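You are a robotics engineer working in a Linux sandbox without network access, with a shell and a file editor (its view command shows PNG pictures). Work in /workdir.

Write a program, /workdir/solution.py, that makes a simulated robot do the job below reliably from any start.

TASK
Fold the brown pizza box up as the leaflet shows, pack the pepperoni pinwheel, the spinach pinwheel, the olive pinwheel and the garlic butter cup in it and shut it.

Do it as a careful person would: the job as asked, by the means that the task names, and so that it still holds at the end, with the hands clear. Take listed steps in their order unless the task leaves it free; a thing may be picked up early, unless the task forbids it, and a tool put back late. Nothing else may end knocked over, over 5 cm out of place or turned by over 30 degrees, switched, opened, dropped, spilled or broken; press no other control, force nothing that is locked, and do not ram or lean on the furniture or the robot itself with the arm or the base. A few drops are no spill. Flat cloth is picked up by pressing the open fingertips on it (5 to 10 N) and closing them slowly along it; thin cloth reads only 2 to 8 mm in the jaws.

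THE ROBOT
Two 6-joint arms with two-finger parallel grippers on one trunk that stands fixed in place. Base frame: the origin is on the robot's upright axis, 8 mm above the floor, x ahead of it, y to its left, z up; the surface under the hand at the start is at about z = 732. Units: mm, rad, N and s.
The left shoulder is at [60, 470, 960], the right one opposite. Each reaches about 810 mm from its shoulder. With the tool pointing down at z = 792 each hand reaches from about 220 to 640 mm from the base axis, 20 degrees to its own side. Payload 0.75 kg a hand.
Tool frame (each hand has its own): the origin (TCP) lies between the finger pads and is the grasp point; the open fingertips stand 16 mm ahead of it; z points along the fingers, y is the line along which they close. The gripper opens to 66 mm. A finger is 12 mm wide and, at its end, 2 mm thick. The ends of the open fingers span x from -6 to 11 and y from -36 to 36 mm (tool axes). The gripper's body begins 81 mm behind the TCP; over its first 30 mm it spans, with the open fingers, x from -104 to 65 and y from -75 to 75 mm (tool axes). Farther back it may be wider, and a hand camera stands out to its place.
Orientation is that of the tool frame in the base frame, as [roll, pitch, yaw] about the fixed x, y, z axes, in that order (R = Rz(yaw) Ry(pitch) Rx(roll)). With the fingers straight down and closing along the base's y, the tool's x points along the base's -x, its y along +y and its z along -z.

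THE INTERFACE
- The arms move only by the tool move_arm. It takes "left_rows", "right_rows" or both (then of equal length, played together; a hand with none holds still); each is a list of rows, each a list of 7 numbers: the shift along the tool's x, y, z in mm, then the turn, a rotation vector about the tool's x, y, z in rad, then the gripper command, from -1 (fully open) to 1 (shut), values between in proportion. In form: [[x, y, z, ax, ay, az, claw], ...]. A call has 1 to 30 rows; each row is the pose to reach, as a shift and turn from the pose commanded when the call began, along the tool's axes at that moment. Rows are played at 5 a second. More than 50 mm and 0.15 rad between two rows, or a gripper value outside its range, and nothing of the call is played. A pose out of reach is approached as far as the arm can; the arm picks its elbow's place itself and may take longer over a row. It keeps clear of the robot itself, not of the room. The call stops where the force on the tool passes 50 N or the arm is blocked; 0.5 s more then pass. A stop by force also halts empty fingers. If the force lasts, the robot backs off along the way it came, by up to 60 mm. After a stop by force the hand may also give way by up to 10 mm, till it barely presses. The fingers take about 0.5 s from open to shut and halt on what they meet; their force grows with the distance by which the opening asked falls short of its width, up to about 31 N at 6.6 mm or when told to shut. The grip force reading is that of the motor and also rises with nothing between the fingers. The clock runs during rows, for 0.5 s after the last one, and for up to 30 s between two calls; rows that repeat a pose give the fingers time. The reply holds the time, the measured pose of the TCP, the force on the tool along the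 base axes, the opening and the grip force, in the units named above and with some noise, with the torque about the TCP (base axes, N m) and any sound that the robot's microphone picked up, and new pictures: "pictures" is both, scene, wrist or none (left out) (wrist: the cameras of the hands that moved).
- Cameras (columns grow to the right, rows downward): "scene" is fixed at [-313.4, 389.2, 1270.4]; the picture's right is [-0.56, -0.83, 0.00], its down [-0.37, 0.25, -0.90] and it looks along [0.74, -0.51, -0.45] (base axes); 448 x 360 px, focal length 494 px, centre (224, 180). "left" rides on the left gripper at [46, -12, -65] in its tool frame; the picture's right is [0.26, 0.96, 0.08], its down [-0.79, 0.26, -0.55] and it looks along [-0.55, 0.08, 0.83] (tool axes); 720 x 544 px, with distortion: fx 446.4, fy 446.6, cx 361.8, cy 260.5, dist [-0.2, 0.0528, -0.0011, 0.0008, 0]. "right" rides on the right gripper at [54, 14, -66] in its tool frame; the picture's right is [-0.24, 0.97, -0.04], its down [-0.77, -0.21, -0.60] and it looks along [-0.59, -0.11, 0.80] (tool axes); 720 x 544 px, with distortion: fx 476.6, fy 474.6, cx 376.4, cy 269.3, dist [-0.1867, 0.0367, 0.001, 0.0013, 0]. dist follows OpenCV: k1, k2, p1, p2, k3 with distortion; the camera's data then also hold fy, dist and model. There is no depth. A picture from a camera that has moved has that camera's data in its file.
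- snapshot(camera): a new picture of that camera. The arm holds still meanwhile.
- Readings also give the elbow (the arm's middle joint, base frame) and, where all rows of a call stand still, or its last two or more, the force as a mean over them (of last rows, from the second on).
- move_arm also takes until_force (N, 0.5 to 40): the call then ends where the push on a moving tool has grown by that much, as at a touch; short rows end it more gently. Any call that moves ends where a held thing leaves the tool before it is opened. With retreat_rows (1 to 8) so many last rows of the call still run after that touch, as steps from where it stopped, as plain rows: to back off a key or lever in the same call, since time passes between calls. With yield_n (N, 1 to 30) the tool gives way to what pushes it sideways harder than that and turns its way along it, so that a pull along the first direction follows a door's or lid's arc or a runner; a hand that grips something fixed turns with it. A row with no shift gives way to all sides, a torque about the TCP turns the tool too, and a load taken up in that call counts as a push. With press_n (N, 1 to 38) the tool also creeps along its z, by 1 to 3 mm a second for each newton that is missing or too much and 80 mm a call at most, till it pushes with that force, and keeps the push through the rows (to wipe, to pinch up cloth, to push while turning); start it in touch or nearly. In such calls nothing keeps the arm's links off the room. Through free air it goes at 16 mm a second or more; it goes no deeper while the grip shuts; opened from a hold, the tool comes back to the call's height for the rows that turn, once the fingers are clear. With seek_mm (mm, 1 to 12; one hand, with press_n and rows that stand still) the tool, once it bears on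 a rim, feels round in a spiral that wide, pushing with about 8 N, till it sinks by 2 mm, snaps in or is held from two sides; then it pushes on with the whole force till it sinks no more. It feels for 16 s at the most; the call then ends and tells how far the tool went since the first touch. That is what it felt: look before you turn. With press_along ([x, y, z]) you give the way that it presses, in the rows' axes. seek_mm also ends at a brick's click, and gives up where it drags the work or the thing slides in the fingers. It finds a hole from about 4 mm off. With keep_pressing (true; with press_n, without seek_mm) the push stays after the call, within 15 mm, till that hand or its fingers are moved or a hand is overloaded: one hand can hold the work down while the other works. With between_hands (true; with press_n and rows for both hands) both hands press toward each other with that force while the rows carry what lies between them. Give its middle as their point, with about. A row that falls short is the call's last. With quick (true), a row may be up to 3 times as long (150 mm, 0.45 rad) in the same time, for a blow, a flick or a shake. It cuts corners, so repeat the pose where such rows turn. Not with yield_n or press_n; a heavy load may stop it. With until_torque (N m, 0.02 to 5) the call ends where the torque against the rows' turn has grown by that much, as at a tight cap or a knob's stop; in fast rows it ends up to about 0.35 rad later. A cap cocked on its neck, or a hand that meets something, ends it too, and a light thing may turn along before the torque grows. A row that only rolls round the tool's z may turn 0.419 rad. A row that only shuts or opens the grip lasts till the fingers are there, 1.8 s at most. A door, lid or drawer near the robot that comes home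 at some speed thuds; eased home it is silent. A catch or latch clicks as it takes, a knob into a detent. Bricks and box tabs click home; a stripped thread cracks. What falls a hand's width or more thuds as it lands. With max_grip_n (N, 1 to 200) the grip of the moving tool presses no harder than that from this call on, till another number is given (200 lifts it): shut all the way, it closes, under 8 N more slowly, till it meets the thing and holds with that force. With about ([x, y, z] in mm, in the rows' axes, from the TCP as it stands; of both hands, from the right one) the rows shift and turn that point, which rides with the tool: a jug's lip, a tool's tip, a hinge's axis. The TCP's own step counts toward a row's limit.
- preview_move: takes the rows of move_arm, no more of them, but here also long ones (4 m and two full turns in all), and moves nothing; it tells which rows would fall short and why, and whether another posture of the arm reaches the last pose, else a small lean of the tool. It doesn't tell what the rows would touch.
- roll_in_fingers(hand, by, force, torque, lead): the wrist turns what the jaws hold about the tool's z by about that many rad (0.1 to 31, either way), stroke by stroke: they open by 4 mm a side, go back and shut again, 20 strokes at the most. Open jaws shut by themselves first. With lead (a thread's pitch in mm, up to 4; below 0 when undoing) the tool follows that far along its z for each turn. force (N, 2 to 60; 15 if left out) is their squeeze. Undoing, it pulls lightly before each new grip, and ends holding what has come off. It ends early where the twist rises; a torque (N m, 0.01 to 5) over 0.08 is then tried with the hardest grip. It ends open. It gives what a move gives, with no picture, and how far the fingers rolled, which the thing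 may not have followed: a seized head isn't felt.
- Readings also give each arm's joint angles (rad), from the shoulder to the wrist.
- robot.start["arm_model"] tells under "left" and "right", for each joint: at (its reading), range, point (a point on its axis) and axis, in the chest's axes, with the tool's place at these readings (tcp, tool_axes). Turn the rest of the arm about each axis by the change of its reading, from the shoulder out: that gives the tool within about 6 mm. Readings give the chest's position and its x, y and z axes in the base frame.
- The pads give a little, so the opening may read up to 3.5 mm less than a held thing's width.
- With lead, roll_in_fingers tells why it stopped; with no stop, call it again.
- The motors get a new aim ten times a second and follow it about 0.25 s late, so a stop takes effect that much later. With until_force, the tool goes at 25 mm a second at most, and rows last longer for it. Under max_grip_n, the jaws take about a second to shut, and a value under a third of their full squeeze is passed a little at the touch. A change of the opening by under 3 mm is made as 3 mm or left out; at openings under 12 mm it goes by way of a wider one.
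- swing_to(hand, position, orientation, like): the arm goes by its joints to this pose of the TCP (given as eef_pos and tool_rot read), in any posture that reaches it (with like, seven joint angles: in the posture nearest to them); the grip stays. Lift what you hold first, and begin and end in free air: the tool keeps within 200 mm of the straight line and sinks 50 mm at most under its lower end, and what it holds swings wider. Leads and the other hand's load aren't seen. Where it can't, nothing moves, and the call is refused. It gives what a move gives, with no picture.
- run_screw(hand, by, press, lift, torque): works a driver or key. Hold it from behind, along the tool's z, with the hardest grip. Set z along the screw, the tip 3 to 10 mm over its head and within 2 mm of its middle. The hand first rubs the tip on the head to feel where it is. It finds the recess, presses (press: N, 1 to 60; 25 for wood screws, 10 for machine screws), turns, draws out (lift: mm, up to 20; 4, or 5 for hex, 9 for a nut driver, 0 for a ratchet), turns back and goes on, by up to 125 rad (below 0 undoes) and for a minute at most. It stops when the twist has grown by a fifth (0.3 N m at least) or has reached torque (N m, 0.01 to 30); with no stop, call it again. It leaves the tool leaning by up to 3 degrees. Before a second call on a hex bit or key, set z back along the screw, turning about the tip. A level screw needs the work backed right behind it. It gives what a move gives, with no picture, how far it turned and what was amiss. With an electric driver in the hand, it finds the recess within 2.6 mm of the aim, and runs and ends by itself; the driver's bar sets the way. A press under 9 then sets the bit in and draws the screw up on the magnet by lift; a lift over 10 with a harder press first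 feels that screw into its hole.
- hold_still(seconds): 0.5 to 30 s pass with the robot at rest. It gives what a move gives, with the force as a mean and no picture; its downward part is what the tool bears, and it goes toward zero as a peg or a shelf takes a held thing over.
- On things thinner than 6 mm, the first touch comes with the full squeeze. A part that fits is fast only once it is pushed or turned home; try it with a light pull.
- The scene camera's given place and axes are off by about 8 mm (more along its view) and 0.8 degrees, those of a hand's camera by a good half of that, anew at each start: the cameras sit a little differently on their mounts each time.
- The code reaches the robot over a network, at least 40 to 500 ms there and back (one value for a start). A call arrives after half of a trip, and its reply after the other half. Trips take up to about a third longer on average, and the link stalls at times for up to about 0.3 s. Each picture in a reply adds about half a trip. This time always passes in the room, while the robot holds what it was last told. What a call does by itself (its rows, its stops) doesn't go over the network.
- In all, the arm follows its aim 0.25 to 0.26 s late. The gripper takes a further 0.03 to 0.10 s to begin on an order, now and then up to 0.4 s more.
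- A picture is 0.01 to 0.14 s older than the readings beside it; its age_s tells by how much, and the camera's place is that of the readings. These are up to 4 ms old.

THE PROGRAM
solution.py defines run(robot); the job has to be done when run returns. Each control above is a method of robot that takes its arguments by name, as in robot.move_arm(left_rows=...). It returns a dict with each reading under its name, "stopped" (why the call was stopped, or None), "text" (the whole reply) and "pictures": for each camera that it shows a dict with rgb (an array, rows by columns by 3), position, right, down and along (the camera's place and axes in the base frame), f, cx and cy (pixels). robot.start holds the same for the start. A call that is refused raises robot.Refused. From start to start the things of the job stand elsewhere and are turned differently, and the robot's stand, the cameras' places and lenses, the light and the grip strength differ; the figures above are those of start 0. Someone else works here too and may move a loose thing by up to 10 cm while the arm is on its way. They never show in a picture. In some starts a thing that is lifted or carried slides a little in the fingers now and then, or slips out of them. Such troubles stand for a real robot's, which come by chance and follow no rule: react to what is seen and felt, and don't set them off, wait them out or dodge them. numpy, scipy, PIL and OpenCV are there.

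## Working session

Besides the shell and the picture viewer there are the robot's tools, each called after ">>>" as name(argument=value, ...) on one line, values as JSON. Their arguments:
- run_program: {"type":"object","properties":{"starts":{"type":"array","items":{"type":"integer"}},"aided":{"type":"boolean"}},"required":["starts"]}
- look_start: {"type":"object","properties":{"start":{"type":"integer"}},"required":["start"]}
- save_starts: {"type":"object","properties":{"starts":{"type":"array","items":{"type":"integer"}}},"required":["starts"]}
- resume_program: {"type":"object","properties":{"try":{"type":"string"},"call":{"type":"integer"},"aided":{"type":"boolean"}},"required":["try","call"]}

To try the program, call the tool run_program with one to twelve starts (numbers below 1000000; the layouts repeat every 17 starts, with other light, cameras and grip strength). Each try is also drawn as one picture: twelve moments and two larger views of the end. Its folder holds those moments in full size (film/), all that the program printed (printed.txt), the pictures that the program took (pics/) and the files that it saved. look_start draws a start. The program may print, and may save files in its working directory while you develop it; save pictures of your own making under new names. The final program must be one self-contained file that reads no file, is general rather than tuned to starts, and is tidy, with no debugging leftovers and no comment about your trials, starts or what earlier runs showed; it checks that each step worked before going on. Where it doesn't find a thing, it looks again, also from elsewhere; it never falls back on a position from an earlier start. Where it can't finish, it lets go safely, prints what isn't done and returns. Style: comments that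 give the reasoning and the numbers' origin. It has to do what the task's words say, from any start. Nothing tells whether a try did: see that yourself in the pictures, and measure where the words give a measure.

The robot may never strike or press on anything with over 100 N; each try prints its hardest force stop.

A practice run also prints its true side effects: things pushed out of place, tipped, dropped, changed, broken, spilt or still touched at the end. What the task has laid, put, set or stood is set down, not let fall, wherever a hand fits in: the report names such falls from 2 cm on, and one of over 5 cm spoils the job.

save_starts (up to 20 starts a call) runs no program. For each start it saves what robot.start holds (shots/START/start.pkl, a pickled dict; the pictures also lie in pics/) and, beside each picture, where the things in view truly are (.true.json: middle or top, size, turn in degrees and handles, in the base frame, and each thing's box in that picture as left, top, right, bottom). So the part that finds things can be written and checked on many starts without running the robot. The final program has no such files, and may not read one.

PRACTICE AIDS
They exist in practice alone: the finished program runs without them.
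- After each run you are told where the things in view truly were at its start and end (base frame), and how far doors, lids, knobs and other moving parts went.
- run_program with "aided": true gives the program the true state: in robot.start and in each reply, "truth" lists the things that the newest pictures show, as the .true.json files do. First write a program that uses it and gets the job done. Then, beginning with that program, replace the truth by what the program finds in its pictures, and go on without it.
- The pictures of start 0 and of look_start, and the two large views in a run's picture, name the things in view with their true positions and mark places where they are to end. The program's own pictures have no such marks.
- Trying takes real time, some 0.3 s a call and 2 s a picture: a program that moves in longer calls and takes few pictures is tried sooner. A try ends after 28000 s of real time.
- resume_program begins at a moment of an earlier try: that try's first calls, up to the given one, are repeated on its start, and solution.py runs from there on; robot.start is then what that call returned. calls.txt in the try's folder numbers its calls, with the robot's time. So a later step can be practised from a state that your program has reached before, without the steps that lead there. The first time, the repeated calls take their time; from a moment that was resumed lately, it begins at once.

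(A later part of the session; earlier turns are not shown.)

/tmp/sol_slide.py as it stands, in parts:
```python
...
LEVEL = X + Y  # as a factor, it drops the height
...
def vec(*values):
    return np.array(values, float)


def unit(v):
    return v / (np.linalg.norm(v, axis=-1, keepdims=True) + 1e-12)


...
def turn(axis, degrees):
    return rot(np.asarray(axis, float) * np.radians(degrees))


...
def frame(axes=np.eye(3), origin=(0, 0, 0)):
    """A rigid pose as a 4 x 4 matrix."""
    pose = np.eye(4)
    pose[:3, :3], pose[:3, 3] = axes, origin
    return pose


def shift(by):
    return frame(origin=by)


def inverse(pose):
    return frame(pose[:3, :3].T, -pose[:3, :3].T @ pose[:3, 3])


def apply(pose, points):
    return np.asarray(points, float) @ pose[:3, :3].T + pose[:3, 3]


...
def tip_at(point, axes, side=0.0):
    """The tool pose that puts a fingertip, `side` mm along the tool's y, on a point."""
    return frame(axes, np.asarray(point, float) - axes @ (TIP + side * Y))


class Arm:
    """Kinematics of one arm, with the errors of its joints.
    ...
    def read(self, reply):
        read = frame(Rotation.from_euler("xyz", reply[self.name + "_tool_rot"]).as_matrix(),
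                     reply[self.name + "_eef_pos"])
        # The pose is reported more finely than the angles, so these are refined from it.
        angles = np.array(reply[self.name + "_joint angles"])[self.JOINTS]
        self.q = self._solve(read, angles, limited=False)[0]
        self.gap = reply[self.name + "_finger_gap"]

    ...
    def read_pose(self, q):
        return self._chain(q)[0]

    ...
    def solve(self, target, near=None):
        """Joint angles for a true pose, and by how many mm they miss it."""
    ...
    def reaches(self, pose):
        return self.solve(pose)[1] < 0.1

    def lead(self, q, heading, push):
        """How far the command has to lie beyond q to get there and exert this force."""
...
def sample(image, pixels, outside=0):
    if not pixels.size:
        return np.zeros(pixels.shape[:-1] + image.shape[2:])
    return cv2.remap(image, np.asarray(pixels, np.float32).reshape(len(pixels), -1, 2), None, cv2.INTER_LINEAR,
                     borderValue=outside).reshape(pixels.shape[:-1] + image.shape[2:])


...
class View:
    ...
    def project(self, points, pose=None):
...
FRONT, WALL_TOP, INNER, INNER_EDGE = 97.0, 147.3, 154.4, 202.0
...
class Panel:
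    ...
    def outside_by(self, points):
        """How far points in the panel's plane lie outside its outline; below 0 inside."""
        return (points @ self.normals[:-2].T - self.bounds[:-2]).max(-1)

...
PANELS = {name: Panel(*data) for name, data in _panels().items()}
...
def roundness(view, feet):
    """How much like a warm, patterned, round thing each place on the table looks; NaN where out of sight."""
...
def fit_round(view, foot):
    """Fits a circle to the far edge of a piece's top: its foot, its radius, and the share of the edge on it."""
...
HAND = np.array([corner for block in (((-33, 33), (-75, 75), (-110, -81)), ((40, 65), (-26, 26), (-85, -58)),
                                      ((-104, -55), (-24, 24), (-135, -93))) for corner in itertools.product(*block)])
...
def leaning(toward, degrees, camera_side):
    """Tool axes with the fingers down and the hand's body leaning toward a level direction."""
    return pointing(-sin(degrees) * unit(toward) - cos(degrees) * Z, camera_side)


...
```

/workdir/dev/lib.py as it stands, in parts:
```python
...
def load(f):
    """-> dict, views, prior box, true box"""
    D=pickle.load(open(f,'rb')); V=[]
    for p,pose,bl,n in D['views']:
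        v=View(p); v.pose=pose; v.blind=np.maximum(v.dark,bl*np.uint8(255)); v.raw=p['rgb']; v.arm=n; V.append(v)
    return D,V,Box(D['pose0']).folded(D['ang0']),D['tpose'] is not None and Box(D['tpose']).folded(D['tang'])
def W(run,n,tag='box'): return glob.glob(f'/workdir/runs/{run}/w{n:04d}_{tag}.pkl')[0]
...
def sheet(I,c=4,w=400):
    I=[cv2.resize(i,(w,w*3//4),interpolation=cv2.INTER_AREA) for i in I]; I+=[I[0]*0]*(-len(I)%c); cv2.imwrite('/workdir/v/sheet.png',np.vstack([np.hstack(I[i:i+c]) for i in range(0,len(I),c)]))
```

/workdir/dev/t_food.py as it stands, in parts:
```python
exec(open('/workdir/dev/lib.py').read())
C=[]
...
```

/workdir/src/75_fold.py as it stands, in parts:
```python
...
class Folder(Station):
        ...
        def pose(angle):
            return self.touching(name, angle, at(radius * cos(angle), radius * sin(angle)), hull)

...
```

```bash
cd /workdir; ./sm 069 170 9; python3 - <<'E'
import pickle,glob
for r in ('130','125','135'):
    last=None
    for f in sorted(glob.glob(f'/workdir/runs/069_start{r}/w*.pkl')):
        t=pickle.load(open(f,'rb'))['T'].get('pizza box leaflet')
        if t and (t['centre'],t['yaw'])!=last: last=(t['centre'],t['yaw']); print(r,f[-13:],last)
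print(t)
E
```

```text
== runs/069_start123 [363 933s] DONE front | 379 -9 745 yaw 2  front=51 top=4 inner=1 fS=79 fFE=82 fBE=92 nS=78 nFE=82 nBE=96
STEP nside call 180
[199 498s] L FAIL hold:1028<raise_side:1202 | 425 23 745 yaw -10  fS=86 fFE=-8 fBE=-8
STEP fears call 234
[252 637s] L FAIL hold:1028<fold_ears:1226 | 402 61 745 yaw -3  fS=85 fFE=-8 fBE=-8 nS=86 nFE=-11 nBE=-11
STEP front call 326
[344 860s] L FAIL hold:1028<raise_front:1235 | 378 -11 745 yaw 3  fS=79 fFE=82 fBE=92 nS=78 nFE=82 nBE=96
STEP roll call 363
   # 387 ["right hand out of reach, approached as far as the arm can: row 2 (row 2: the arm would meet the robot's body; short by 5.0 mm and 0.017 rad)"]
TROUBLE 387 a pose was out of reach [('roll_over', 1286), ('lock_tabs', 1301), ('lplay', 1751), ('play', 342)]
== runs/069_start125 [765 1953s] END | 384 62 750 yaw -1 tilt -1 front=89 top=89 inner=90 back=89 lid=94 flap=86 fS=90 fFE?90 fBE?92 fW=88 nS=90 nFE?90 nBE=93 nW=88
STEP pack call 592
TROUBLE 707 not all the food is to be seen [('pack', 1609), ('search_food', 1454)]
== runs/069_start130 [721 1793s] END | 388 75 732 yaw 0  front=89 top=89 inner?90 back=88 lid=92 flap=88 fS=90 fFE?90 fBE?90 fW=90 nS=90 nFE?90 nBE=90 nW=94
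== runs/069_start134 [31 69s] DONE begin | 348 -289 734 yaw -16  
STEP clear call 31
TROUBLE 91 a piece lies where neither hand can take it [('clear_table', 1601), ('bring', 1586), ('draw_nearer', 1565)]
TROUBLE 108 a piece lies where neither hand can take it [('clear_table', 1601), ('bring', 1586), ('draw_nearer', 1565)]
CRASH Traceback (most recent call last):
<run_path>.Failed: a piece lies where neither hand can take it
== runs/069_start135 [773 2285s] END | 376 65 750 yaw -2  front=89 top=90 inner=90 back=88 lid=93 flap=87 fS=90 fFE?90 fBE?92 fW=90 nS=90 nFE?90 nBE=92 nW=89
STEP nside call 202
[244 703s] L FAIL raise_panel:1197<raise_side:1203 | 408 25 750 yaw -10  fS=87 fFE=-12 fBE=-12 nS=22
[263 743s] L FAIL raise_panel:1197<raise_side:1203 | 408 26 750 yaw -10  fS=87 fFE=-12 fBE=-12 nS=87 nFE=-13 nBE=-13
STEP flap call 605
[632 1856s] L FAIL raise_panel:1197<fold_flap:1376 | 379 175 751 yaw -1 tilt 1 front=89 top=90 inner?90 back=1 flap=28 fS=89 fFE?90 fBE=91 fW=90 nS=89 nFE?90 nBE=94 nW=90
130 0031_food.pkl ([611.0, -264.0, 863.0], -87.0)
130 w0195_box.pkl ([613.0, -264.0, 863.0], -88.0)
130 w0244_box.pkl ([620.0, -263.0, 863.0], -89.0)
130 w0258_box.pkl ([621.0, -263.0, 863.0], -90.0)
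130 w0303_box.pkl ([625.0, -263.0, 863.0], -89.0)
130 w0322_box.pkl ([636.0, -263.0, 863.0], -90.0)
125 0031_food.pkl ([646.0, -237.0, 882.0], -105.0)
125 w0294_box.pkl ([652.0, -239.0, 882.0], -104.0)
135 0031_food.pkl ([616.0, -278.0, 881.0], -95.0)
135 w0336_box.pkl ([619.0, -278.0, 881.0], -95.0)
{'name': 'pizza box leaflet', 'centre': [619.0, -278.0, 881.0], 'size': [420.0, 193.0, 265.0], 'yaw': -95.0, 'tilt': 0, 'foot_top_z': [748.0, 1014.0]}
```

View /workdir/runs/069_start130/film.png

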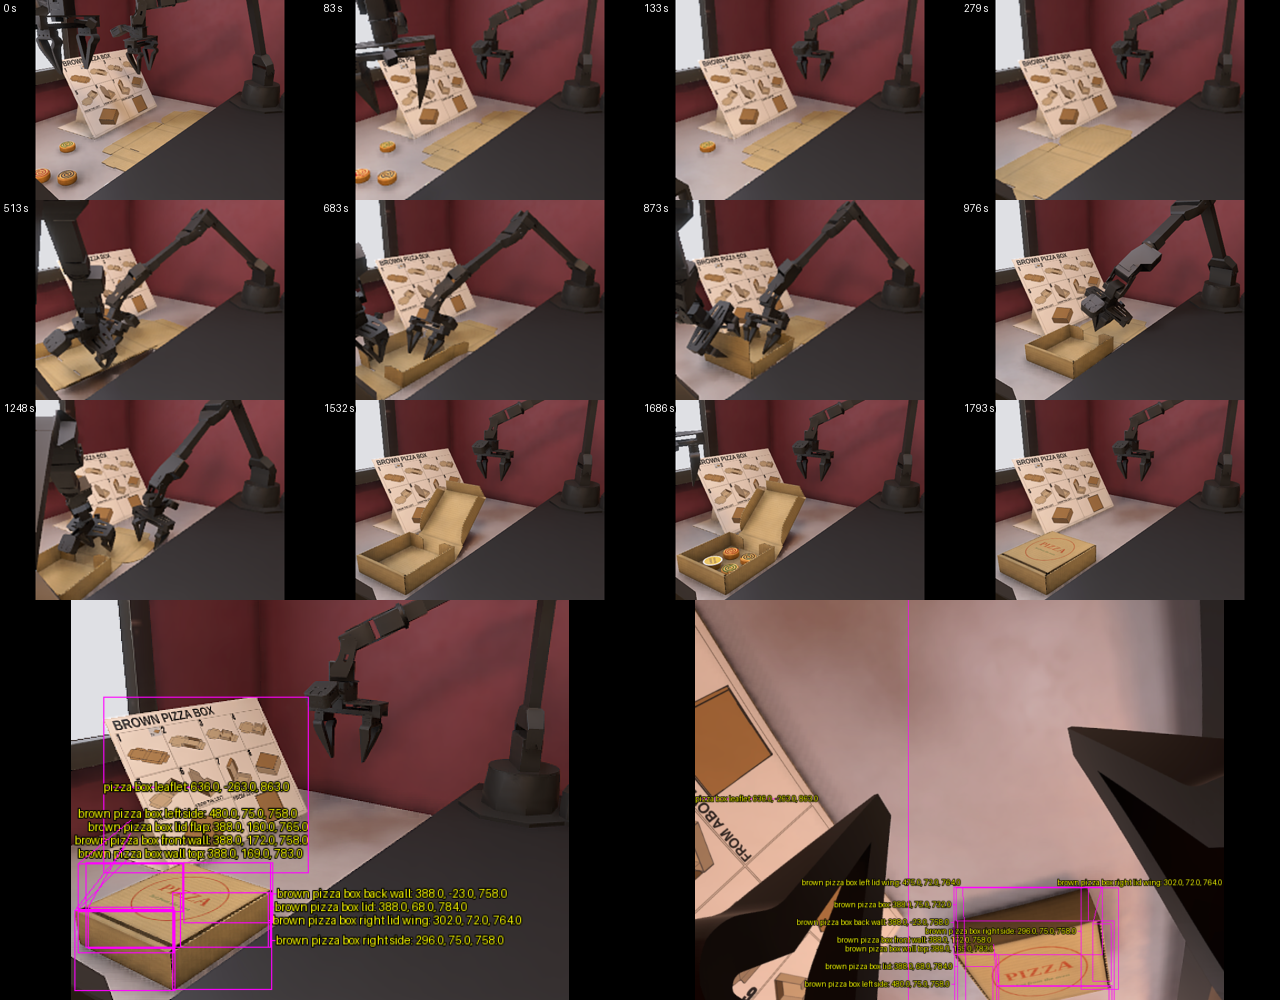

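```bash
cd /workdir && ./lg 069_123 '^.378 ' 'CRASH' 150 | grep -v "bend:\|let_go\|right_sides\|hold:" | head -50; ./lg 069_134 '^.7[0-9] ' 'TROUBLE 91' 150 | tail -8
```

```text
[378 982s] P roll_over:1280 l[29 88 43] d[-0.6 -1.4 -3.8] F[-3 4 5] g45.4/1.1 | 379 -8 745 yaw 2 front=89 top=86 inner=12 fS=89 fFE=95 fBE=92 nS=89 nF
[379 984s] P roll_over:1280 l[30 88 35] d[-0.4 5 -4.2] F[-6 6 7] g39.1/0.0 | front=88 top=98 inner=22 fS=90 fFE=90 nS=90 nFE=90
[380 986s] P roll_over:1280 l[32 88 24] d[1.8 5.5 -4.2] F[-6 5 5] g42.4/0.6 | inner=40
[381 988s] P roll_over:1281 r[-6 -89 70] d[-0.6 1.8 1.2] F[6 5 -2] g65.9/0.0 | inner=41
[382 992s] P roll_over:1283 l[30 86 3] d[0.1 1.4 -2] F[-2 6 5] g30.5/1.8 | 380 -9 745 yaw 3 front=89 top=97 inner=61
[383 994s] P roll_over:1284 l[30 91 9] d[0.5 -2.4 2.6] F[7 -8 -3] g8.4/29.8 | 380 -12 747 yaw 3 tilt 1 front=90 top=69 inner=112 back=1 fS=88 nS=88 nB
[385 1005s] P lock_tabs:1292 r[-71 -38 84] d[-1.2 0.4 0.4] F[-0 2 2] g0.0/24.2 | 380 -13 748 yaw 3 tilt 2 top=68 back=2
[386 1009s] P lock_tabs:1294 r[-73 94 55] d[-3.1 2 0.5] F[0 3 17] g0.0/24.0 | 381 -13 749 yaw 3 tilt 2 top=70 inner=110 back=1
 # 387 ["right hand out of reach, approached as far as the arm can: row 2 (row 2: the arm would meet the robot's body; short by 5.0 mm and 0.017 rad)"
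[387 1010s] P lock_tabs:1301 r[-73 94 54] d[-3 1.9 0] F[1 2 17] g0.0/24.3 l[31 94 9] d[1.5 -2.8 2.9] F[6 -7 -5] g9.1/10.9 | top=76 inner=105 fS=89 nS=
TROUBLE 387 a pose was out of reach [('attempt', 1660), ('roll_over', 1286), ('lock_tabs', 1301), ('lplay', 1751), ('play', 342)]
 # 389 ['heard: click, click']
[397] L attempt:1665 n555 0.94 e[0.5 -1.9 -0.2] top:76/82 inner:102/97 fFE:84/90 nS:82/89 nFE:84/90 nBE:90/95
[407] L look:978 n521 0.94 e[0.1 -1.9 -0.3] front:95/90 top:76/82 inner:102/97 fFE:84/90 nFE:84/90 nBE:90/95
[420 1112s] P roll_over:1272 l[30 75 64] d[-0.4 -0.2 -0.8] F[-5 4 2] g66.0/0.1
[421 1116s] P roll_over:1280 l[27 94 76] d[-2.9 -2.9 -0.8] F[-5 4 0] g43.4/0.1
[422 1118s] P roll_over:1280 l[27 90 62] d[-2.9 -1.9 -2.7] F[-3 4 3] g43.4/0.0
[423 1120s] P roll_over:1280 l[27 89 50] d[-2.8 -2 -5.2] F[0 -0 3] g43.4/0.1
[424 1125s] P roll_over:1280 l[27 91 37] d[-2.8 2.1 -10] F[-2 2 2] g43.4/0.0
[425 1126s] P roll_over:1280 l[28 91 28] d[-1.7 8.2 -11.9] F[-5 6 1] g40.6/0.1
[426 1128s] P roll_over:1280 l[31 93 17] d[1.1 10.6 -11.4] F[-5 5 2] g40.6/0.1
[427 1131s] P roll_over:1281 r[-4 -89 71] d[0.9 0 1.5] F[5 3 -3] g66.0/0.1
[428 1135s] P roll_over:1283 l[29 86 2] d[-0.7 1.3 -2.4] F[-7 8 6] g29.2/0.1 | 375 -14 745 yaw 5
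[429 1137s] P roll_over:1284 l[30 92 8] d[-0.2 -1.1 2.1] F[6 -7 -2] g8.6/28.4 | 376 -14 747 yaw 5 tilt 1 top=80 inner=100
[431 1148s] P lock_tabs:1292 r[-70 -38 84] d[0.4 0.4 0.6] F[-1 2 3] g0.0/23.9 | 376 -14 748 yaw 5 tilt 1
 # 432 ["right hand out of reach, approached as far as the arm can: row 17 (row 17: the arm would meet the robot's body; short by 4.0 mm and 0.0 rad)"
[432 1152s] P lock_tabs:1294 r[-72 94 54] d[-1.7 1.6 -0.4] F[1 4 11] g0.0/24.1 | 377 -14 749 yaw 5 tilt 2
TROUBLE 432 a pose was out of reach [('attempt', 1660), ('roll_over', 1286), ('lock_tabs', 1294), ('lplay', 1751), ('play', 342)]
[442] L attempt:1665 n554 0.96 e[-0.2 -2.3 -0.3] top:76/83 inner:102/96 fFE:84/90 nS:87/92 nFE:84/90 nBE:90/95
[452] L look:978 n503 0.95 e[-0.2 -2.3 -0.3] top:76/83 inner:102/96 fFE:84/90 nS:87/92 nFE:84/90 nBE:90/95
[465 1253s] P roll_over:1272 l[30 75 64] d[-0.1 0.1 -0.3] F[-5 4 1] g65.9/0.0
[466 1258s] P roll_over:1280 l[27 94 75] d[-2.7 -2.3 -1.1] F[-5 5 1] g44.9/0.0
[467 1260s] P roll_over:1280 l[27 91 62] d[-3.3 -1.5 -3.1] F[-3 4 1] g44.9/0.1
[468 1261s] P roll_over:1280 l[26 91 48] d[-3.8 0 -7.1] F[-2 3 1] g44.9/0.1
[469 1266s] P roll_over:1280 l[26 93 36] d[-3.7 3.5 -11.1] F[-5 5 1] g44.9/0.1
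[470 1268s] P roll_over:1280 l[29 92 28] d[-1.3 8.5 -11.9] F[-5 6 1] g41.9/0.0
[471 1270s] P roll_over:1280 l[30 93 17] d[0.3 10.5 -11.3] F[-6 6 1] g41.9/0.1
[472 1272s] P roll_over:1281 r[-6 -88 72] d[0.7 1 2.5] F[5 5 -2] g65.9/0.1 | 368 -14 745 yaw 6
[473 1276s] P roll_over:1283 l[30 87 2] d[-0.2 1.7 -2.3] F[-7 7 6] g29.5/0.1 | 369 -16 745 yaw 6
[474 1278s] P roll_over:1284 l[29 92 8] d[-0.7 -1.3 2.1] F[7 -8 -2] g8.5/27.9 | 370 -17 748 yaw 7 tilt 2 top=81 inner=100
[476 1289s] P lock_tabs:1292 r[-70 -37 85] d[-0.3 1.2 1.6] F[1 2 2] g0.0/24.0 | 370 -17 748 yaw 6 tilt 2 back=2
 # 477 ["right hand out of reach, approached as far as the arm can: row 18 (row 18: the arm would meet the robot's body; short by 10.0 mm and 0.017 ra
[477 1293s] P lock_tabs:1294 r[-72 94 54] d[-1.9 1.6 -0.4] F[-1 -1 13] g0.0/24.2 | 372 -18 749 yaw 7 tilt 3 back=1
CRASH Traceback (most recent call last):
[84] FOOD 1v [628 7]pep[-4 0.9]
[85 186s] P draw_nearer:1568 l[132 390 10] d[-4.5 4.3 -12.2] F[6 -4 -4] g11.9/0.1
[86 187s] P find_piece:1464 r[18 -42 178] d[-0.7 -0.6 -0.3] F[-6 -3 -1] g66.0/0.1
[87 189s] P find_piece:1465 l[112 397 62] d[1.2 1.3 -1.1] F[7 -6 -3] g66.0/0.1
[88] FOOD 1v [626 9]pep[-6 2.5]
[90] FOOD 2v [468 -36]oli[-0.3 0.4] [631 5]pep[-1.2 -1]
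[91 194s] P find_piece:1470 r[17 -43 178] d[-1.4 -1.2 -0.3] F[-5 -4 -1] g66.0/0.0
TROUBLE 91 a piece lies where neither hand can take it [('attempt', 1660), ('clear_table', 1601), ('bring', 1586), ('draw_nearer', 1565)]
```

```bash
cd /workdir && cat > /tmp/t.py <<'E'
import glob,pickle
exec(''.join(open(f).read() for f in sorted(glob.glob('/workdir/src/*.py'))))
st=pickle.load(open('/workdir/shots/7/start.pkl','rb')); a=Arm('left',st); print(a.limits.round(2).tolist())
for tz in (731,749):
  for L in (30,37,44,48,52,56):
    inward=unit(vec(-1,.8,0)); r=600
    P=lambda r:frame(leaning(inward,L,inward),a.points[0]*LEVEL-r*inward+(tz+14)*Z-leaning(inward,L,inward)@vec(3,0,6))
    while a.reaches(P(r+2)): r+=2
    print(tz,L,r,a.solve(P(r))[0].round(2),'cam',(apply(P(r),HAND)[:,2].min()-tz).round())
# bench model against the refusals
b,S=pickle.load(open('/workdir/runs/069_start123/after_front.pkl','rb')); a=Arm('right',st); a.offsets=S['cal']['right'][0]; print(a.offsets,S['other']['E'][:3,3])
for (x,y,yaw),F,short in (((381,-15,3),14,5),((381,-15,3),12,0),((377,-16,5),9,4),((372,-20,7),12,10)):
    spot=frame(turn(Z,yaw),(x,y,745))@tip_at((-70,FRONT-5,54),leaning(-X,28,-Y)); q=a.solve(spot)[0]; h=np.sign(q-a.solve(shift(5*Z)@spot,q)[0])
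    c=apply(a.read_pose(q+a.lead(q,h,-F*Z)),HAND); print(F,short,c[np.argsort(np.maximum(c[:,0]-175,c[:,2]-850))[:2]].round().tolist(),apply(spot,HAND)[:,0].min().round())
E
python3 /tmp/t.py; grep -h "robot's body" runs/*/printed.txt | cut -c1-200 | head
```

```text
[[-2.97, 2.97], [-1.74, 1.14], [0.3, 3.03], [-2.97, 2.97], [-1.75, 2.12], [-2.97, 2.97]]
731 30 678 [ 0.67  1.14  0.8  -0.    0.68 -0.  ] cam 38.0
731 37 694 [ 0.67  1.14  0.84 -0.    0.52 -0.  ] cam 28.0
731 44 706 [ 0.67  1.14  0.9  -0.    0.33 -0.  ] cam 17.0
731 48 710 [ 0.67  1.14  0.94 -0.    0.22 -0.  ] cam 11.0
731 52 712 [ 0.67  1.13  0.99 -0.    0.11 -0.  ] cam 5.0
731 56 714 [ 0.67  1.14  1.03  0.   -0.   -0.  ] cam -2.0
749 30 684 [ 0.67  1.14  0.74 -0.    0.75 -0.  ] cam 38.0
749 37 700 [ 0.67  1.13  0.79 -0.    0.57 -0.  ] cam 28.0
749 44 714 [ 0.67  1.14  0.84 -0.    0.4  -0.  ] cam 17.0
749 48 720 [ 0.67  1.14  0.87 -0.    0.29 -0.  ] cam 11.0
749 52 724 [ 0.67  1.14  0.91 -0.    0.18 -0.  ] cam 5.0
749 56 726 [ 0.67  1.14  0.96 -0.    0.07 -0.  ] cam -2.0
[-0.02975481  0.01400688 -0.01300718  0.04093255  0.03247563  0.02382131] [1.03652127 3.37841126 0.748652  ]
14 5 [[177.0, 99.0, 829.0], [163.0, 98.0, 855.0]] 179.0
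12 0 [[177.0, 100.0, 833.0], [163.0, 99.0, 859.0]] 179.0
9 4 [[171.0, 94.0, 840.0], [181.0, 29.0, 841.0]] 171.0
12 10 [[161.0, 81.0, 834.0], [174.0, 16.0, 836.0]] 162.0
   # 7 ["left hand out of reach, approached as far as the arm can: row 5 (row 5: the arm would meet the robot's body; short by 5.0 mm and 0.0 rad)"]
left hand out of reach, approached as far as the arm can: row 5 (row 5: the arm would meet the robot's body; short by 5.0 mm and 0.0 rad)
top [ 100. -200.  846.] right hand would fall short: row 22, 23, 24, 25, 26 (row 22: the arm would meet the robot's body; sh
   # 11 ["right hand out of reach, approached as far as the arm can: row 14 (row 14: the arm would meet the robot's body; short by 8.0 mm and 0.07 rad)"]
right hand out of reach, approached as far as the arm can: row 14 (row 14: the arm would meet the robot's body; short by 8.0 mm and 0.07 rad)
   # 14 ["right hand out of reach, approached as far as the arm can: row 1 (row 1: the arm would meet the robot's body; short by 2.0 mm and 0.07 rad)"]
right hand out of reach, approached as far as the arm can: row 1 (row 1: the arm would meet the robot's body; short by 2.0 mm and 0.07 rad)
   # 119 ["left hand out of reach, approached as far as the arm can: row 7 (row 7: the arm would meet the robot's body; short by 8.0 mm and 0.0 rad)"]
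left hand out of reach, approached as far as the arm can: row 7 (row 7: the arm would meet the robot's body; short by 8.0 mm and 0.0 rad)
   # 66 ["right hand out of reach, approached as far as the arm can: row 6 (row 6: the arm would meet the robot's body; short by 4.0 mm and 0.0 rad)"]
```

```bash
cd /workdir && ./lg 069_125 '^STEP pack' 'DONE pack' 170 | grep FOOD | cut -c1-170 | awk 'NR<=12||NR>18'; ls runs/069_start125/w06[5-9]*food* | head -4
```

```text
[595] FOOD 1v [565 476]oli[-7.6 -3.5] [489 395]pep[-4.8 -0.1] [409 395]spi[-2.3 -0.7] [570 396]gar[1 -1]
[606] FOOD 1v
[608] FOOD 2v
[611] FOOD 3v
[614] FOOD 4v [493 393]pep[-0.6 -2.5] [572 397]gar[3 -0.3]
[617] FOOD 5v [493 393]pep[-0.6 -2.5] [569 478]oli[-3.9 -1.9] [572 397]gar[3 -0.3]
[620] FOOD 6v [492 395]pep[-1.2 0.1] [571 478]oli[-2.4 -1.5] [571 396]gar[2.5 -0.3]
[623] FOOD 7v [492 395]pep[-1.2 0.1] [571 478]oli[-2.4 -1.5] [571 396]gar[2.5 -0.3] [425 23]spi[-0.4 0.8]
[627] FOOD 1v [492 395]pep[-2.1 -0.2] [570 396]gar[1.1 -0.8]
[638] FOOD 1v [352 23]pep[-1.4 1.1]
[641] FOOD 1v [571 474]oli[-2.4 -6.1] [569 396]gar[0.4 -0.4]
[652] FOOD 1v
[685] FOOD 4v [357 93]oli[1.8 2.2] [424 92]gar[3.1 -0.8] [352 22]pep[-1.5 -0.2]
[688] FOOD 5v [357 93]oli[1.8 2.2] [424 92]gar[3.1 -0.8] [352 22]pep[-1.5 -0.2]
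[691] FOOD 6v [424 92]gar[3.1 -0.8] [357 93]oli[1.8 2.2] [352 22]pep[-1.5 -0.2]
[694] FOOD 7v [424 92]gar[3.1 -0.8] [357 93]oli[1.8 2.2] [352 22]pep[-1.5 -0.2]
[697] FOOD 8v [424 92]gar[3.1 -0.8] [357 93]oli[1.8 2.2] [352 22]pep[-1.5 -0.2]
[700] FOOD 9v [424 92]gar[3.1 -0.8] [357 93]oli[1.8 2.2] [352 22]pep[-1.5 -0.2]
[704] FOOD 10v [424 92]gar[3.1 -0.8] [357 93]oli[1.8 2.2] [352 22]pep[-1.5 -0.2]
[707] FOOD 11v [424 92]gar[3.1 -0.8] [357 93]oli[1.8 2.2] [352 22]pep[-1.5 -0.2]
[725] FOOD 1v [355 92]oli[0.2 0.5] [423 91]gar[2.6 -1.7]
[728] FOOD 2v [355 92]oli[0.2 0.5] [423 91]gar[2.6 -1.7] [351 23]pep[-1.9 0.4]
[731] FOOD 3v [357 93]oli[1.7 2.1] [424 92]gar[2.8 -0.9] [351 23]pep[-1.9 0.4]
[734] FOOD 4v [357 93]oli[1.7 2.1] [424 92]gar[2.8 -0.9] [351 23]pep[-1.9 0.4]
[737] FOOD 5v [357 93]oli[1.7 2.1] [424 92]gar[2.8 -0.9] [351 23]pep[-1.9 0.4]
[740] FOOD 6v [424 92]gar[2.8 -0.9] [357 93]oli[1.7 2.1] [351 23]pep[-1.9 0.4]
[743] FOOD 7v [424 92]gar[2.8 -0.9] [357 93]oli[1.7 2.1] [351 23]pep[-1.9 0.4] [426 25]spi[1.1 3.5]
runs/069_start125/w0652_food.pkl
runs/069_start125/w0654_food.pkl
runs/069_start125/w0658_food.pkl
runs/069_start125/w0669_food.pkl
```

```bash
cd /workdir && cat dev/t_food.py; cat > dev/t_piece.py <<'E'
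"""python3 dev/t_piece.py key run:n ... : crops and detector figures at a piece's true place"""
exec(open('/workdir/dev/lib.py').read()); I=[]
for a in sys.argv[2:]:
    r,n=a.split(':'); D,V,b0,t=load(W(r.replace('_','*'),int(n),'food'))
    p=apply(D['E'],[x for k,x in D['T'].items() if k[:3]==sys.argv[1]][0]['centre']); p[2]=b0.pose[2,3]+(1.5 if PANELS['floor'].outside_by(apply(inverse(b0.pose),p))<0 else -1.5)
    for v in V[-1:]:
        g=p+np.array([(x,y,0) for x in(-5,0,5) for y in(-5,0,5)]); ro=roundness(v,g); f,rad,sh=fit_round(v,g[np.nan_to_num(ro).argmax()])
        print(a,'round %.2f rad %.1f share %.2f'%(np.nanmax(ro),rad,sh),(f-p)[:2])
        xy=np.mgrid[-50:50:.33,-50:50:.33].transpose(1,2,0); px=v.project(p+18*Z+np.dstack([xy,0*xy[...,0]]))
        im=sample(v.raw[...,::-1].copy(),px); im[sample(v.blind,px)>0]//=2
        I.append(np.vstack([im,np.dstack([np.clip(sample(v.warmth,px)*130,0,255).astype(np.uint8)]*3)]))
cv2.imwrite('/workdir/v/sheet.png',np.hstack(I))
E
ls runs/069_start125/w06[0-9]*food* | cut -c19-23 | tr '\n' ' '; python3 dev/t_piece.py spi 069_125:606 069_125:608 069_125:638 069_125:677 069_125:743
```

```text
exec(open('/workdir/dev/lib.py').read())
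C=[]
for d in sorted(glob.glob('/workdir/runs/045*')):
    D=pickle.load(open(d+'/survey.pkl','rb')); V=[]
    for p,pose,bl,n in D['views']:
        v=View(p); v.pose=pose; v.blind=np.maximum(v.dark,bl.astype(np.float32)); V.append(v)
    C.append((d[-3:],V,Box(D['box']),D))
for f in sorted(glob.glob('/workdir/runs/%s/w*_food.pkl'%sys.argv[1])):
    D=pickle.load(open(f,'rb'))
    if len(D['views'])==1: D,V,b,t=load(f); C.append((f.split('/')[3][9:]+':'+f[-13:-9],V,b,D))
for w,g in eval(sys.argv[2]) if sys.argv[2:] else [(None,1)]:
    E=[];bad=[]
    for tag,V,b,D in C:
        if w is not None:
            for v in V: L=np.log(v.rgb+8); v.warmth=np.float32(g*(L@vec(1,w-1,-w)))
        T={k[:3]:apply(D['E'],t['centre']) for k,t in D['T'].items() if 'pinw' in k or 'cup' in k}; F=find_food(V,b)
        if len(V)>1:
            e=[min(norm((f-t)[:2]) for t in T.values()) for f in F]
            if len(F)!=4 or max(e)>6: bad.append((tag,np.round(e).tolist()))
        else:
            tip=apply(V[0].pose,(0,0,130)); k=min(T,key=lambda k:norm(T[k]-tip))
            if norm(T[k]-tip)>110: continue
            e=min([norm((f-T[k])[:2]) for f in F]+[99]); E.append(e)
            if e>5: bad.append((tag,k,round(e,1)))
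    print(w,g,len(E),np.percentile(E,[50,75,90]),*bad)
w0606 w0608 w0611 w0614 w0617 w0620 w0623 w0627 w0638 w0641 w0652 w0654 w0658 w0669 w0676 w0679 w0682 w0685 w0688 w0691 w0694 w0697 069_125:606 round 0.66 rad 24.2 share 0.44 [-0.9  0.2]
069_125:608 round 0.78 rad 24.6 share 0.62 [-0.4  0.9]
069_125:638 round 0.72 rad 26.9 share 0.45 [-3.7  3.8]Traceback (most recent call last):
  File "/workdir/dev/t_piece.py", line 4, in <module>
    r,n=a.split(':'); D,V,b0,t=load(W(r.replace('_','*'),int(n),'food'))
                                    ~^^^^^^^^^^^^^^^^^^^^^^^^^^^^^^^^^^
  File "<string>", line 10, in W
IndexError: list index out of range
```

```bash
cd /workdir && wc -l src/*.py && cat src/10_geom.py src/20_arm.py
```

```text
   93 src/10_geom.py
  263 src/20_arm.py
  150 src/30_cam.py
  114 src/40_box.py
  168 src/50_see.py
   69 src/60_food.py
  139 src/70_job.py
  433 src/75_fold.py
  186 src/80_pack.py
   64 src/90_run.py
 1679 total
import itertools
import re
from contextlib import suppress

import cv2
import numpy as np
from scipy.optimize import least_squares
from scipy.spatial.transform import Rotation

HANDS = ("left", "right")
X, Y, Z = np.eye(3)
LEVEL = X + Y  # as a factor, it drops the height


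class Failed(Exception):
    """A step could not be finished; the text says which."""


# --------------------------------------------------------------------------- geometry

def vec(*values):
    return np.array(values, float)


def unit(v):
    return v / (np.linalg.norm(v, axis=-1, keepdims=True) + 1e-12)


def dot(a, b):
    return (a * b).sum(-1)


def norm(v):
    return np.linalg.norm(v, axis=-1)


def sin(degrees):
    return np.sin(np.radians(degrees))


def cos(degrees):
    return np.cos(np.radians(degrees))


def rot(rotvec):
    return cv2.Rodrigues(np.asarray(rotvec, float))[0]


def turn(axis, degrees):
    return rot(np.asarray(axis, float) * np.radians(degrees))


def rotvec(matrix):
    return Rotation.from_matrix(matrix).as_rotvec()


def frame(axes=np.eye(3), origin=(0, 0, 0)):
    """A rigid pose as a 4 x 4 matrix."""
    pose = np.eye(4)
    pose[:3, :3], pose[:3, 3] = axes, origin
    return pose


def shift(by):
    return frame(origin=by)


def inverse(pose):
    return frame(pose[:3, :3].T, -pose[:3, :3].T @ pose[:3, 3])


def apply(pose, points):
    return np.asarray(points, float) @ pose[:3, :3].T + pose[:3, 3]


def nudge(change):
    """A small pose change from three shifts in mm and three turns in mrad."""
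    return frame(rot(change[3:6] / 1000), change[:3])


def hinge(point, axis, degrees):
    """The turn about a line."""
    axes = turn(axis, degrees)
    return frame(axes, point - axes @ point)


def pointing(along, camera_side):
    """Tool axes with the fingers along one direction and the camera toward another."""
    z = unit(np.asarray(along, float))
    y = unit(np.cross(z, camera_side))
    return np.column_stack([np.cross(y, z), y, z])


# --------------------------------------------------------------------------- arms

OPEN = 66.0
WRIST_TO_TOOL = 200
TIP = vec(3, 0, 16.2)  # middle of the shut fingertips in the tool frame


def tip_at(point, axes, side=0.0):
    """The tool pose that puts a fingertip, `side` mm along the tool's y, on a point."""
    return frame(axes, np.asarray(point, float) - axes @ (TIP + side * Y))


class Arm:
    """Kinematics of one arm, with the errors of its joints.

    Joint angles are always as the motors read them. `read_pose` is the pose that the robot
    would report for them, `pose` the true one, which differs by the joints' zero offsets.
    """

    JOINTS = [0, 1, 3, 4, 5, 6]  # the third of the seven readings is a dummy
    # A joint stops short of its command by sag * load + direction * (drag + load_drag * |load|),
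    # in rad, with the load of gravity in N m. Fitted to free moves; the rest is about 1 mm.
    SAG = vec(0, 3.2, 1.6, 12, 2.5, 0) / 1000
    DRAG = vec(2.8, 9, 5.3, 1.9, 4, 2) / 1000
    LOAD_DRAG = vec(0, 1.4, 0.5, 2.2, 0, 0) / 1000
    STIFFNESS = vec(150, 195, 300, 50, 120, 30)  # N m / rad, from pressing on the table

    def __init__(self, name, start):
        model, chest = start["arm_model"][name], np.array(start["chest position"])
        self.name, self.side = name, 1 if name == "left" else -1
        self.zero = np.array(model["at"])[self.JOINTS]
        self.limits = np.array(model["range"])[self.JOINTS] + [0.08, -0.08]
        self.limits[2, 0] = 0.3  # the elbow is straight at 0.2 rad
        self.points = np.array(model["point"])[self.JOINTS] + chest
        self.axes = unit(np.array(model["axis"])[self.JOINTS])
        self.tool = frame(rot(rotvec(np.array(model["tool_axes"]).T)), model["tcp"] + chest)
        self.offsets = np.zeros(6)
        self.read(start)
        self.command = self.read_pose(self.q)  # the pose that the robot was last told
        self.aim = self.q.copy()  # where the joints are meant to be
        self.heading = np.zeros(6)  # which way each joint went last, -1 to 1
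        self.push = np.zeros(3)  # the force that the tool is meant to exert
        self.opening = OPEN

    def read(self, reply):
        read = frame(Rotation.from_euler("xyz", reply[self.name + "_tool_rot"]).as_matrix(),
                     reply[self.name + "_eef_pos"])
        # The pose is reported more finely than the angles, so these are refined from it.
        angles = np.array(reply[self.name + "_joint angles"])[self.JOINTS]
        self.q = self._solve(read, angles, limited=False)[0]
        self.gap = reply[self.name + "_finger_gap"]

    def _chain(self, q):
        """The tool's pose, and each joint's point and axis."""
        axes, origin, points, directions = np.eye(3), np.zeros(3), [], []
        for point, axis, angle in zip(self.points, self.axes, q - self.zero):
            points.append(axes @ point + origin)
            directions.append(axes @ axis)
            axes = axes @ rot(axis * angle)
            origin = points[-1] - axes @ point
        return frame(axes, origin) @ self.tool, np.array(points), np.array(directions)

    def read_pose(self, q):
        return self._chain(q)[0]

    def pose(self, q=None):
        return self.read_pose((self.q if q is None else q) + self.offsets)

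    @property
    def lag(self):
        """From where the fingertips are to where they are meant to be."""
        return apply(self.pose(self.aim), TIP) - apply(self.pose(), TIP)

    def _solve(self, target, q, limited=True):
        lever = WRIST_TO_TOOL  # weighs turns against shifts
        for _ in range(40):
            pose, points, axes = self._chain(q)
            error = np.r_[target[:3, 3] - pose[:3, 3], lever * rotvec(target[:3, :3] @ pose[:3, :3].T)]
            if np.linalg.norm(error) < 0.05:
                break
            jacobian = np.vstack([np.cross(axes, pose[:3, 3] - points).T, lever * axes.T])
            step = np.linalg.solve(jacobian.T @ jacobian + 30 * np.eye(6), jacobian.T @ error)
            q = q + step / max(1, np.abs(step).max() / 0.4)
            if limited:
                q = np.clip(q, *self.limits.T)
        return q, np.linalg.norm(error)

    def solve(self, target, near=None):
        """Joint angles for a true pose, and by how many mm they miss it."""
        if near is not None:
            q, miss = self._solve(target, near + self.offsets)
            return q - self.offsets, miss
        for roll in (0, 2, -2):
            q, miss = self.solve(target, vec(0.7, 0.4, 1.2, 0, 1.2, roll))
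            if miss < 0.1:
                break
        return q, miss

    def reaches(self, pose):
        return self.solve(pose)[1] < 0.1

    def lead(self, q, heading, push):
        """How far the command has to lie beyond q to get there and exert this force."""
        pose, points, axes = self._chain(q)
        # Upper arm, forearm and hand: the last joint that bears each, its kg and its middle.
        links = ((1, 0.8, 0.4 * points[1] + 0.6 * points[2]), (2, 0.75, 0.4 * points[2] + 0.6 * points[4]),
                 (5, 0.95, apply(pose, (15, 0, -125))))
        load = sum(9.81e-3 * mass * np.cross(axes, middle - points)[:, 2] * (np.arange(6) <= last)
                   for last, mass, middle in links)
        torque = np.cross(axes, apply(pose, TIP) - points) @ push / 1000
        return self.SAG * load + heading * (self.DRAG + self.LOAD_DRAG * np.abs(load)) + torque / self.STIFFNESS


class Way:
    """A way for one arm from where it is meant to be, as steps of joint angles, opening and force."""

    def __init__(self, arm):
        self.arm = arm
        self.steps = [np.r_[arm.aim, arm.opening, arm.push]]

    def _add(self, angles, opening, push):
        before = self.steps[-1][6:]
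        after = np.r_[before[0] if opening is None else opening, before[1:] if push is None else push]
        self.steps += list(np.hstack([angles, np.linspace(before, after, len(angles) + 1)[1:]]))
        return self

    def _reach(self, pose, near):
        q, miss = self.arm.solve(pose, near)
        if miss > 3:
            raise Failed(f"the {self.arm.name} hand cannot reach {pose[:3, 3].round()}")
        return q

    def line(self, pose, speed=100, opening=None, push=None):
        """Straight to a true pose at so many mm/s; a turn counts by what it moves at 120 mm."""
        q = self.steps[-1][:6]
        begin = self.arm.pose(q)
        move, spin = pose[:3, 3] - begin[:3, 3], rotvec(begin[:3, :3].T @ pose[:3, :3])
        count = int(max(np.linalg.norm(move), 120 * np.linalg.norm(spin)) * ROWS_PER_S / speed) + 1
        angles = []
        for part in np.arange(1, count + 1) / count:
            q = self._reach(frame(begin[:3, :3] @ rot(spin * part), begin[:3, 3] + move * part), q)
            angles.append(q)
        return self._add(angles, opening, push)

    def through(self, poses, push=None):
        """One row for each true pose, so that two hands can keep in step."""
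        angles = [self.steps[-1][:6]]
        for pose in poses:
            angles.append(self._reach(pose, angles[-1]))
        return self._add(angles[1:], None, push)

    def swing(self, pose, opening=None):
        """By the joints to a true pose; for free air, where the wrist may have to unwind."""
        begin, end = self.steps[-1][:6], self._reach(pose, None)
        count = int(np.abs(end - begin).max() / 0.1) + 1
        return self._add(np.linspace(begin, end, count + 1)[1:], opening, np.zeros(3))

    def stay(self, rows=2, opening=None, push=None):
        return self._add([self.steps[-1][:6]] * rows, opening, push)

    def by(self, move, speed=100, opening=None, push=None):
        return self.line(shift(move) @ self.end, speed, opening, push)

    @property
    def end(self):
        return self.arm.pose(self.steps[-1][:6])


ROWS_PER_S, ROWS_PER_CALL = 5, 30


class Rig:
    """Plays ways on the robot and keeps the arms' readings."""

    def __init__(self, robot):
        self.robot = robot
        self.arms = {name: Arm(name, robot.start) for name in HANDS}
        self.reply = robot.start
        self.heard = ""

    def _call(self, control, **arguments):
        """Makes one call. Where the robot stopped since it thinks a held thing gone, this gives that row."""
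        try:
            self.reply = control(**arguments)
        except self.robot.Refused as refusal:
            raise Failed(f"a move was refused: {refusal}") from None
        self.heard += self.reply["text"]
        for arm in self.arms.values():
            arm.read(self.reply)
        stop = self.reply["stopped"] or ""
        if "left the tool" in stop:
            return int((re.findall(r"row (\d+)", stop) or [1])[0])
        if stop or "out of reach" in self.reply["text"]:
            raise Failed(stop or "a pose was out of reach")
        return None

    def _set_commands(self):
        """Rows count from a command that is never reported and that any stop changes, for both arms.

        A short absolute move makes it known again.
        """
        for _ in range(3):
            if not any([self._call(self.robot.swing_to, hand=arm.name, position=arm.command[:3, 3].tolist(),
                                   orientation=Rotation.from_matrix(arm.command[:3, :3]).as_euler("xyz").tolist(),
                                   like=np.insert(arm.q, 2, 0).tolist()) for arm in self.arms.values()]):
                return
        raise Failed("the arms keep stopping")

    def anchor(self):
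        """Begins afresh from where the arms are, without any push."""
        for arm in self.arms.values():
            arm.command = shift(3 * Z) @ arm.read_pose(arm.q)
        self._set_commands()
        for arm in self.arms.values():
            arm.aim, arm.push = arm.q.copy(), np.zeros(3)

    @staticmethod
    def _commands(way, length):
        """The commands, as joint angles and opening, that make the arm follow a way."""
        arm, steps = way.arm, way.steps + way.steps[-1:] * (length - len(way.steps))
        commands = [np.r_[arm._solve(arm.command, arm.aim, limited=False)[0], arm.opening]]
        for before, step in zip(steps, steps[1:]):
            arm.heading = np.clip(arm.heading + (step - before)[:6] / 0.002, -1, 1)
            commands.append(np.r_[step[:6] + arm.lead(step[:6], arm.heading, step[7:]), step[6]])
        arm.aim, arm.opening, arm.push = steps[-1][:6], steps[-1][6], steps[-1][7:]
        return np.array(commands)

    def play(self, *ways, is_lost=lambda: False, **options):
        """Plays one way, or one for each arm together."""
        length = max(len(way.steps) for way in ways)
        commands = {way.arm: self._commands(way, length) for way in ways}
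        rows = {arm: [] for arm in commands}
        for index in range(1, length):
            jumps = [inverse(arm.read_pose(c[index - 1, :6])) @ arm.read_pose(c[index, :6])
                     for arm, c in commands.items()]
            # A row may be 50 mm and 0.15 rad long.
            parts = 1 + int(max(max(np.linalg.norm(jump[:3, 3]) / 45, np.linalg.norm(rotvec(jump[:3, :3])) / 0.14)
                                for jump in jumps))
            for arm, c in commands.items():
                rows[arm] += [(arm.read_pose(row[:6]), np.clip(row[6], 0, OPEN))
                              for row in np.linspace(c[index - 1], c[index], parts + 1)[1:]]
        while rows[ways[0].arm]:
            call = {}
            for arm in rows:
                back = inverse(arm.command)
                call[arm.name + "_rows"] = [
                    np.r_[(back @ pose)[:3, 3], rotvec((back @ pose)[:3, :3]), 1 - 2 * opening / OPEN].tolist()
                    for pose, opening in rows[arm][:ROWS_PER_CALL]]
            stopped_at = self._call(self.robot.move_arm, **call, **options)
            for arm in rows:
                played, rows[arm] = rows[arm][:stopped_at or ROWS_PER_CALL], rows[arm][stopped_at or ROWS_PER_CALL:]
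                arm.command = played[-1][0]
            if stopped_at and is_lost():
                self.anchor()
                return
            if stopped_at:
                self._set_commands()

    def wait(self, seconds):
        if self._call(self.robot.hold_still, seconds=seconds):
            self._set_commands()
```

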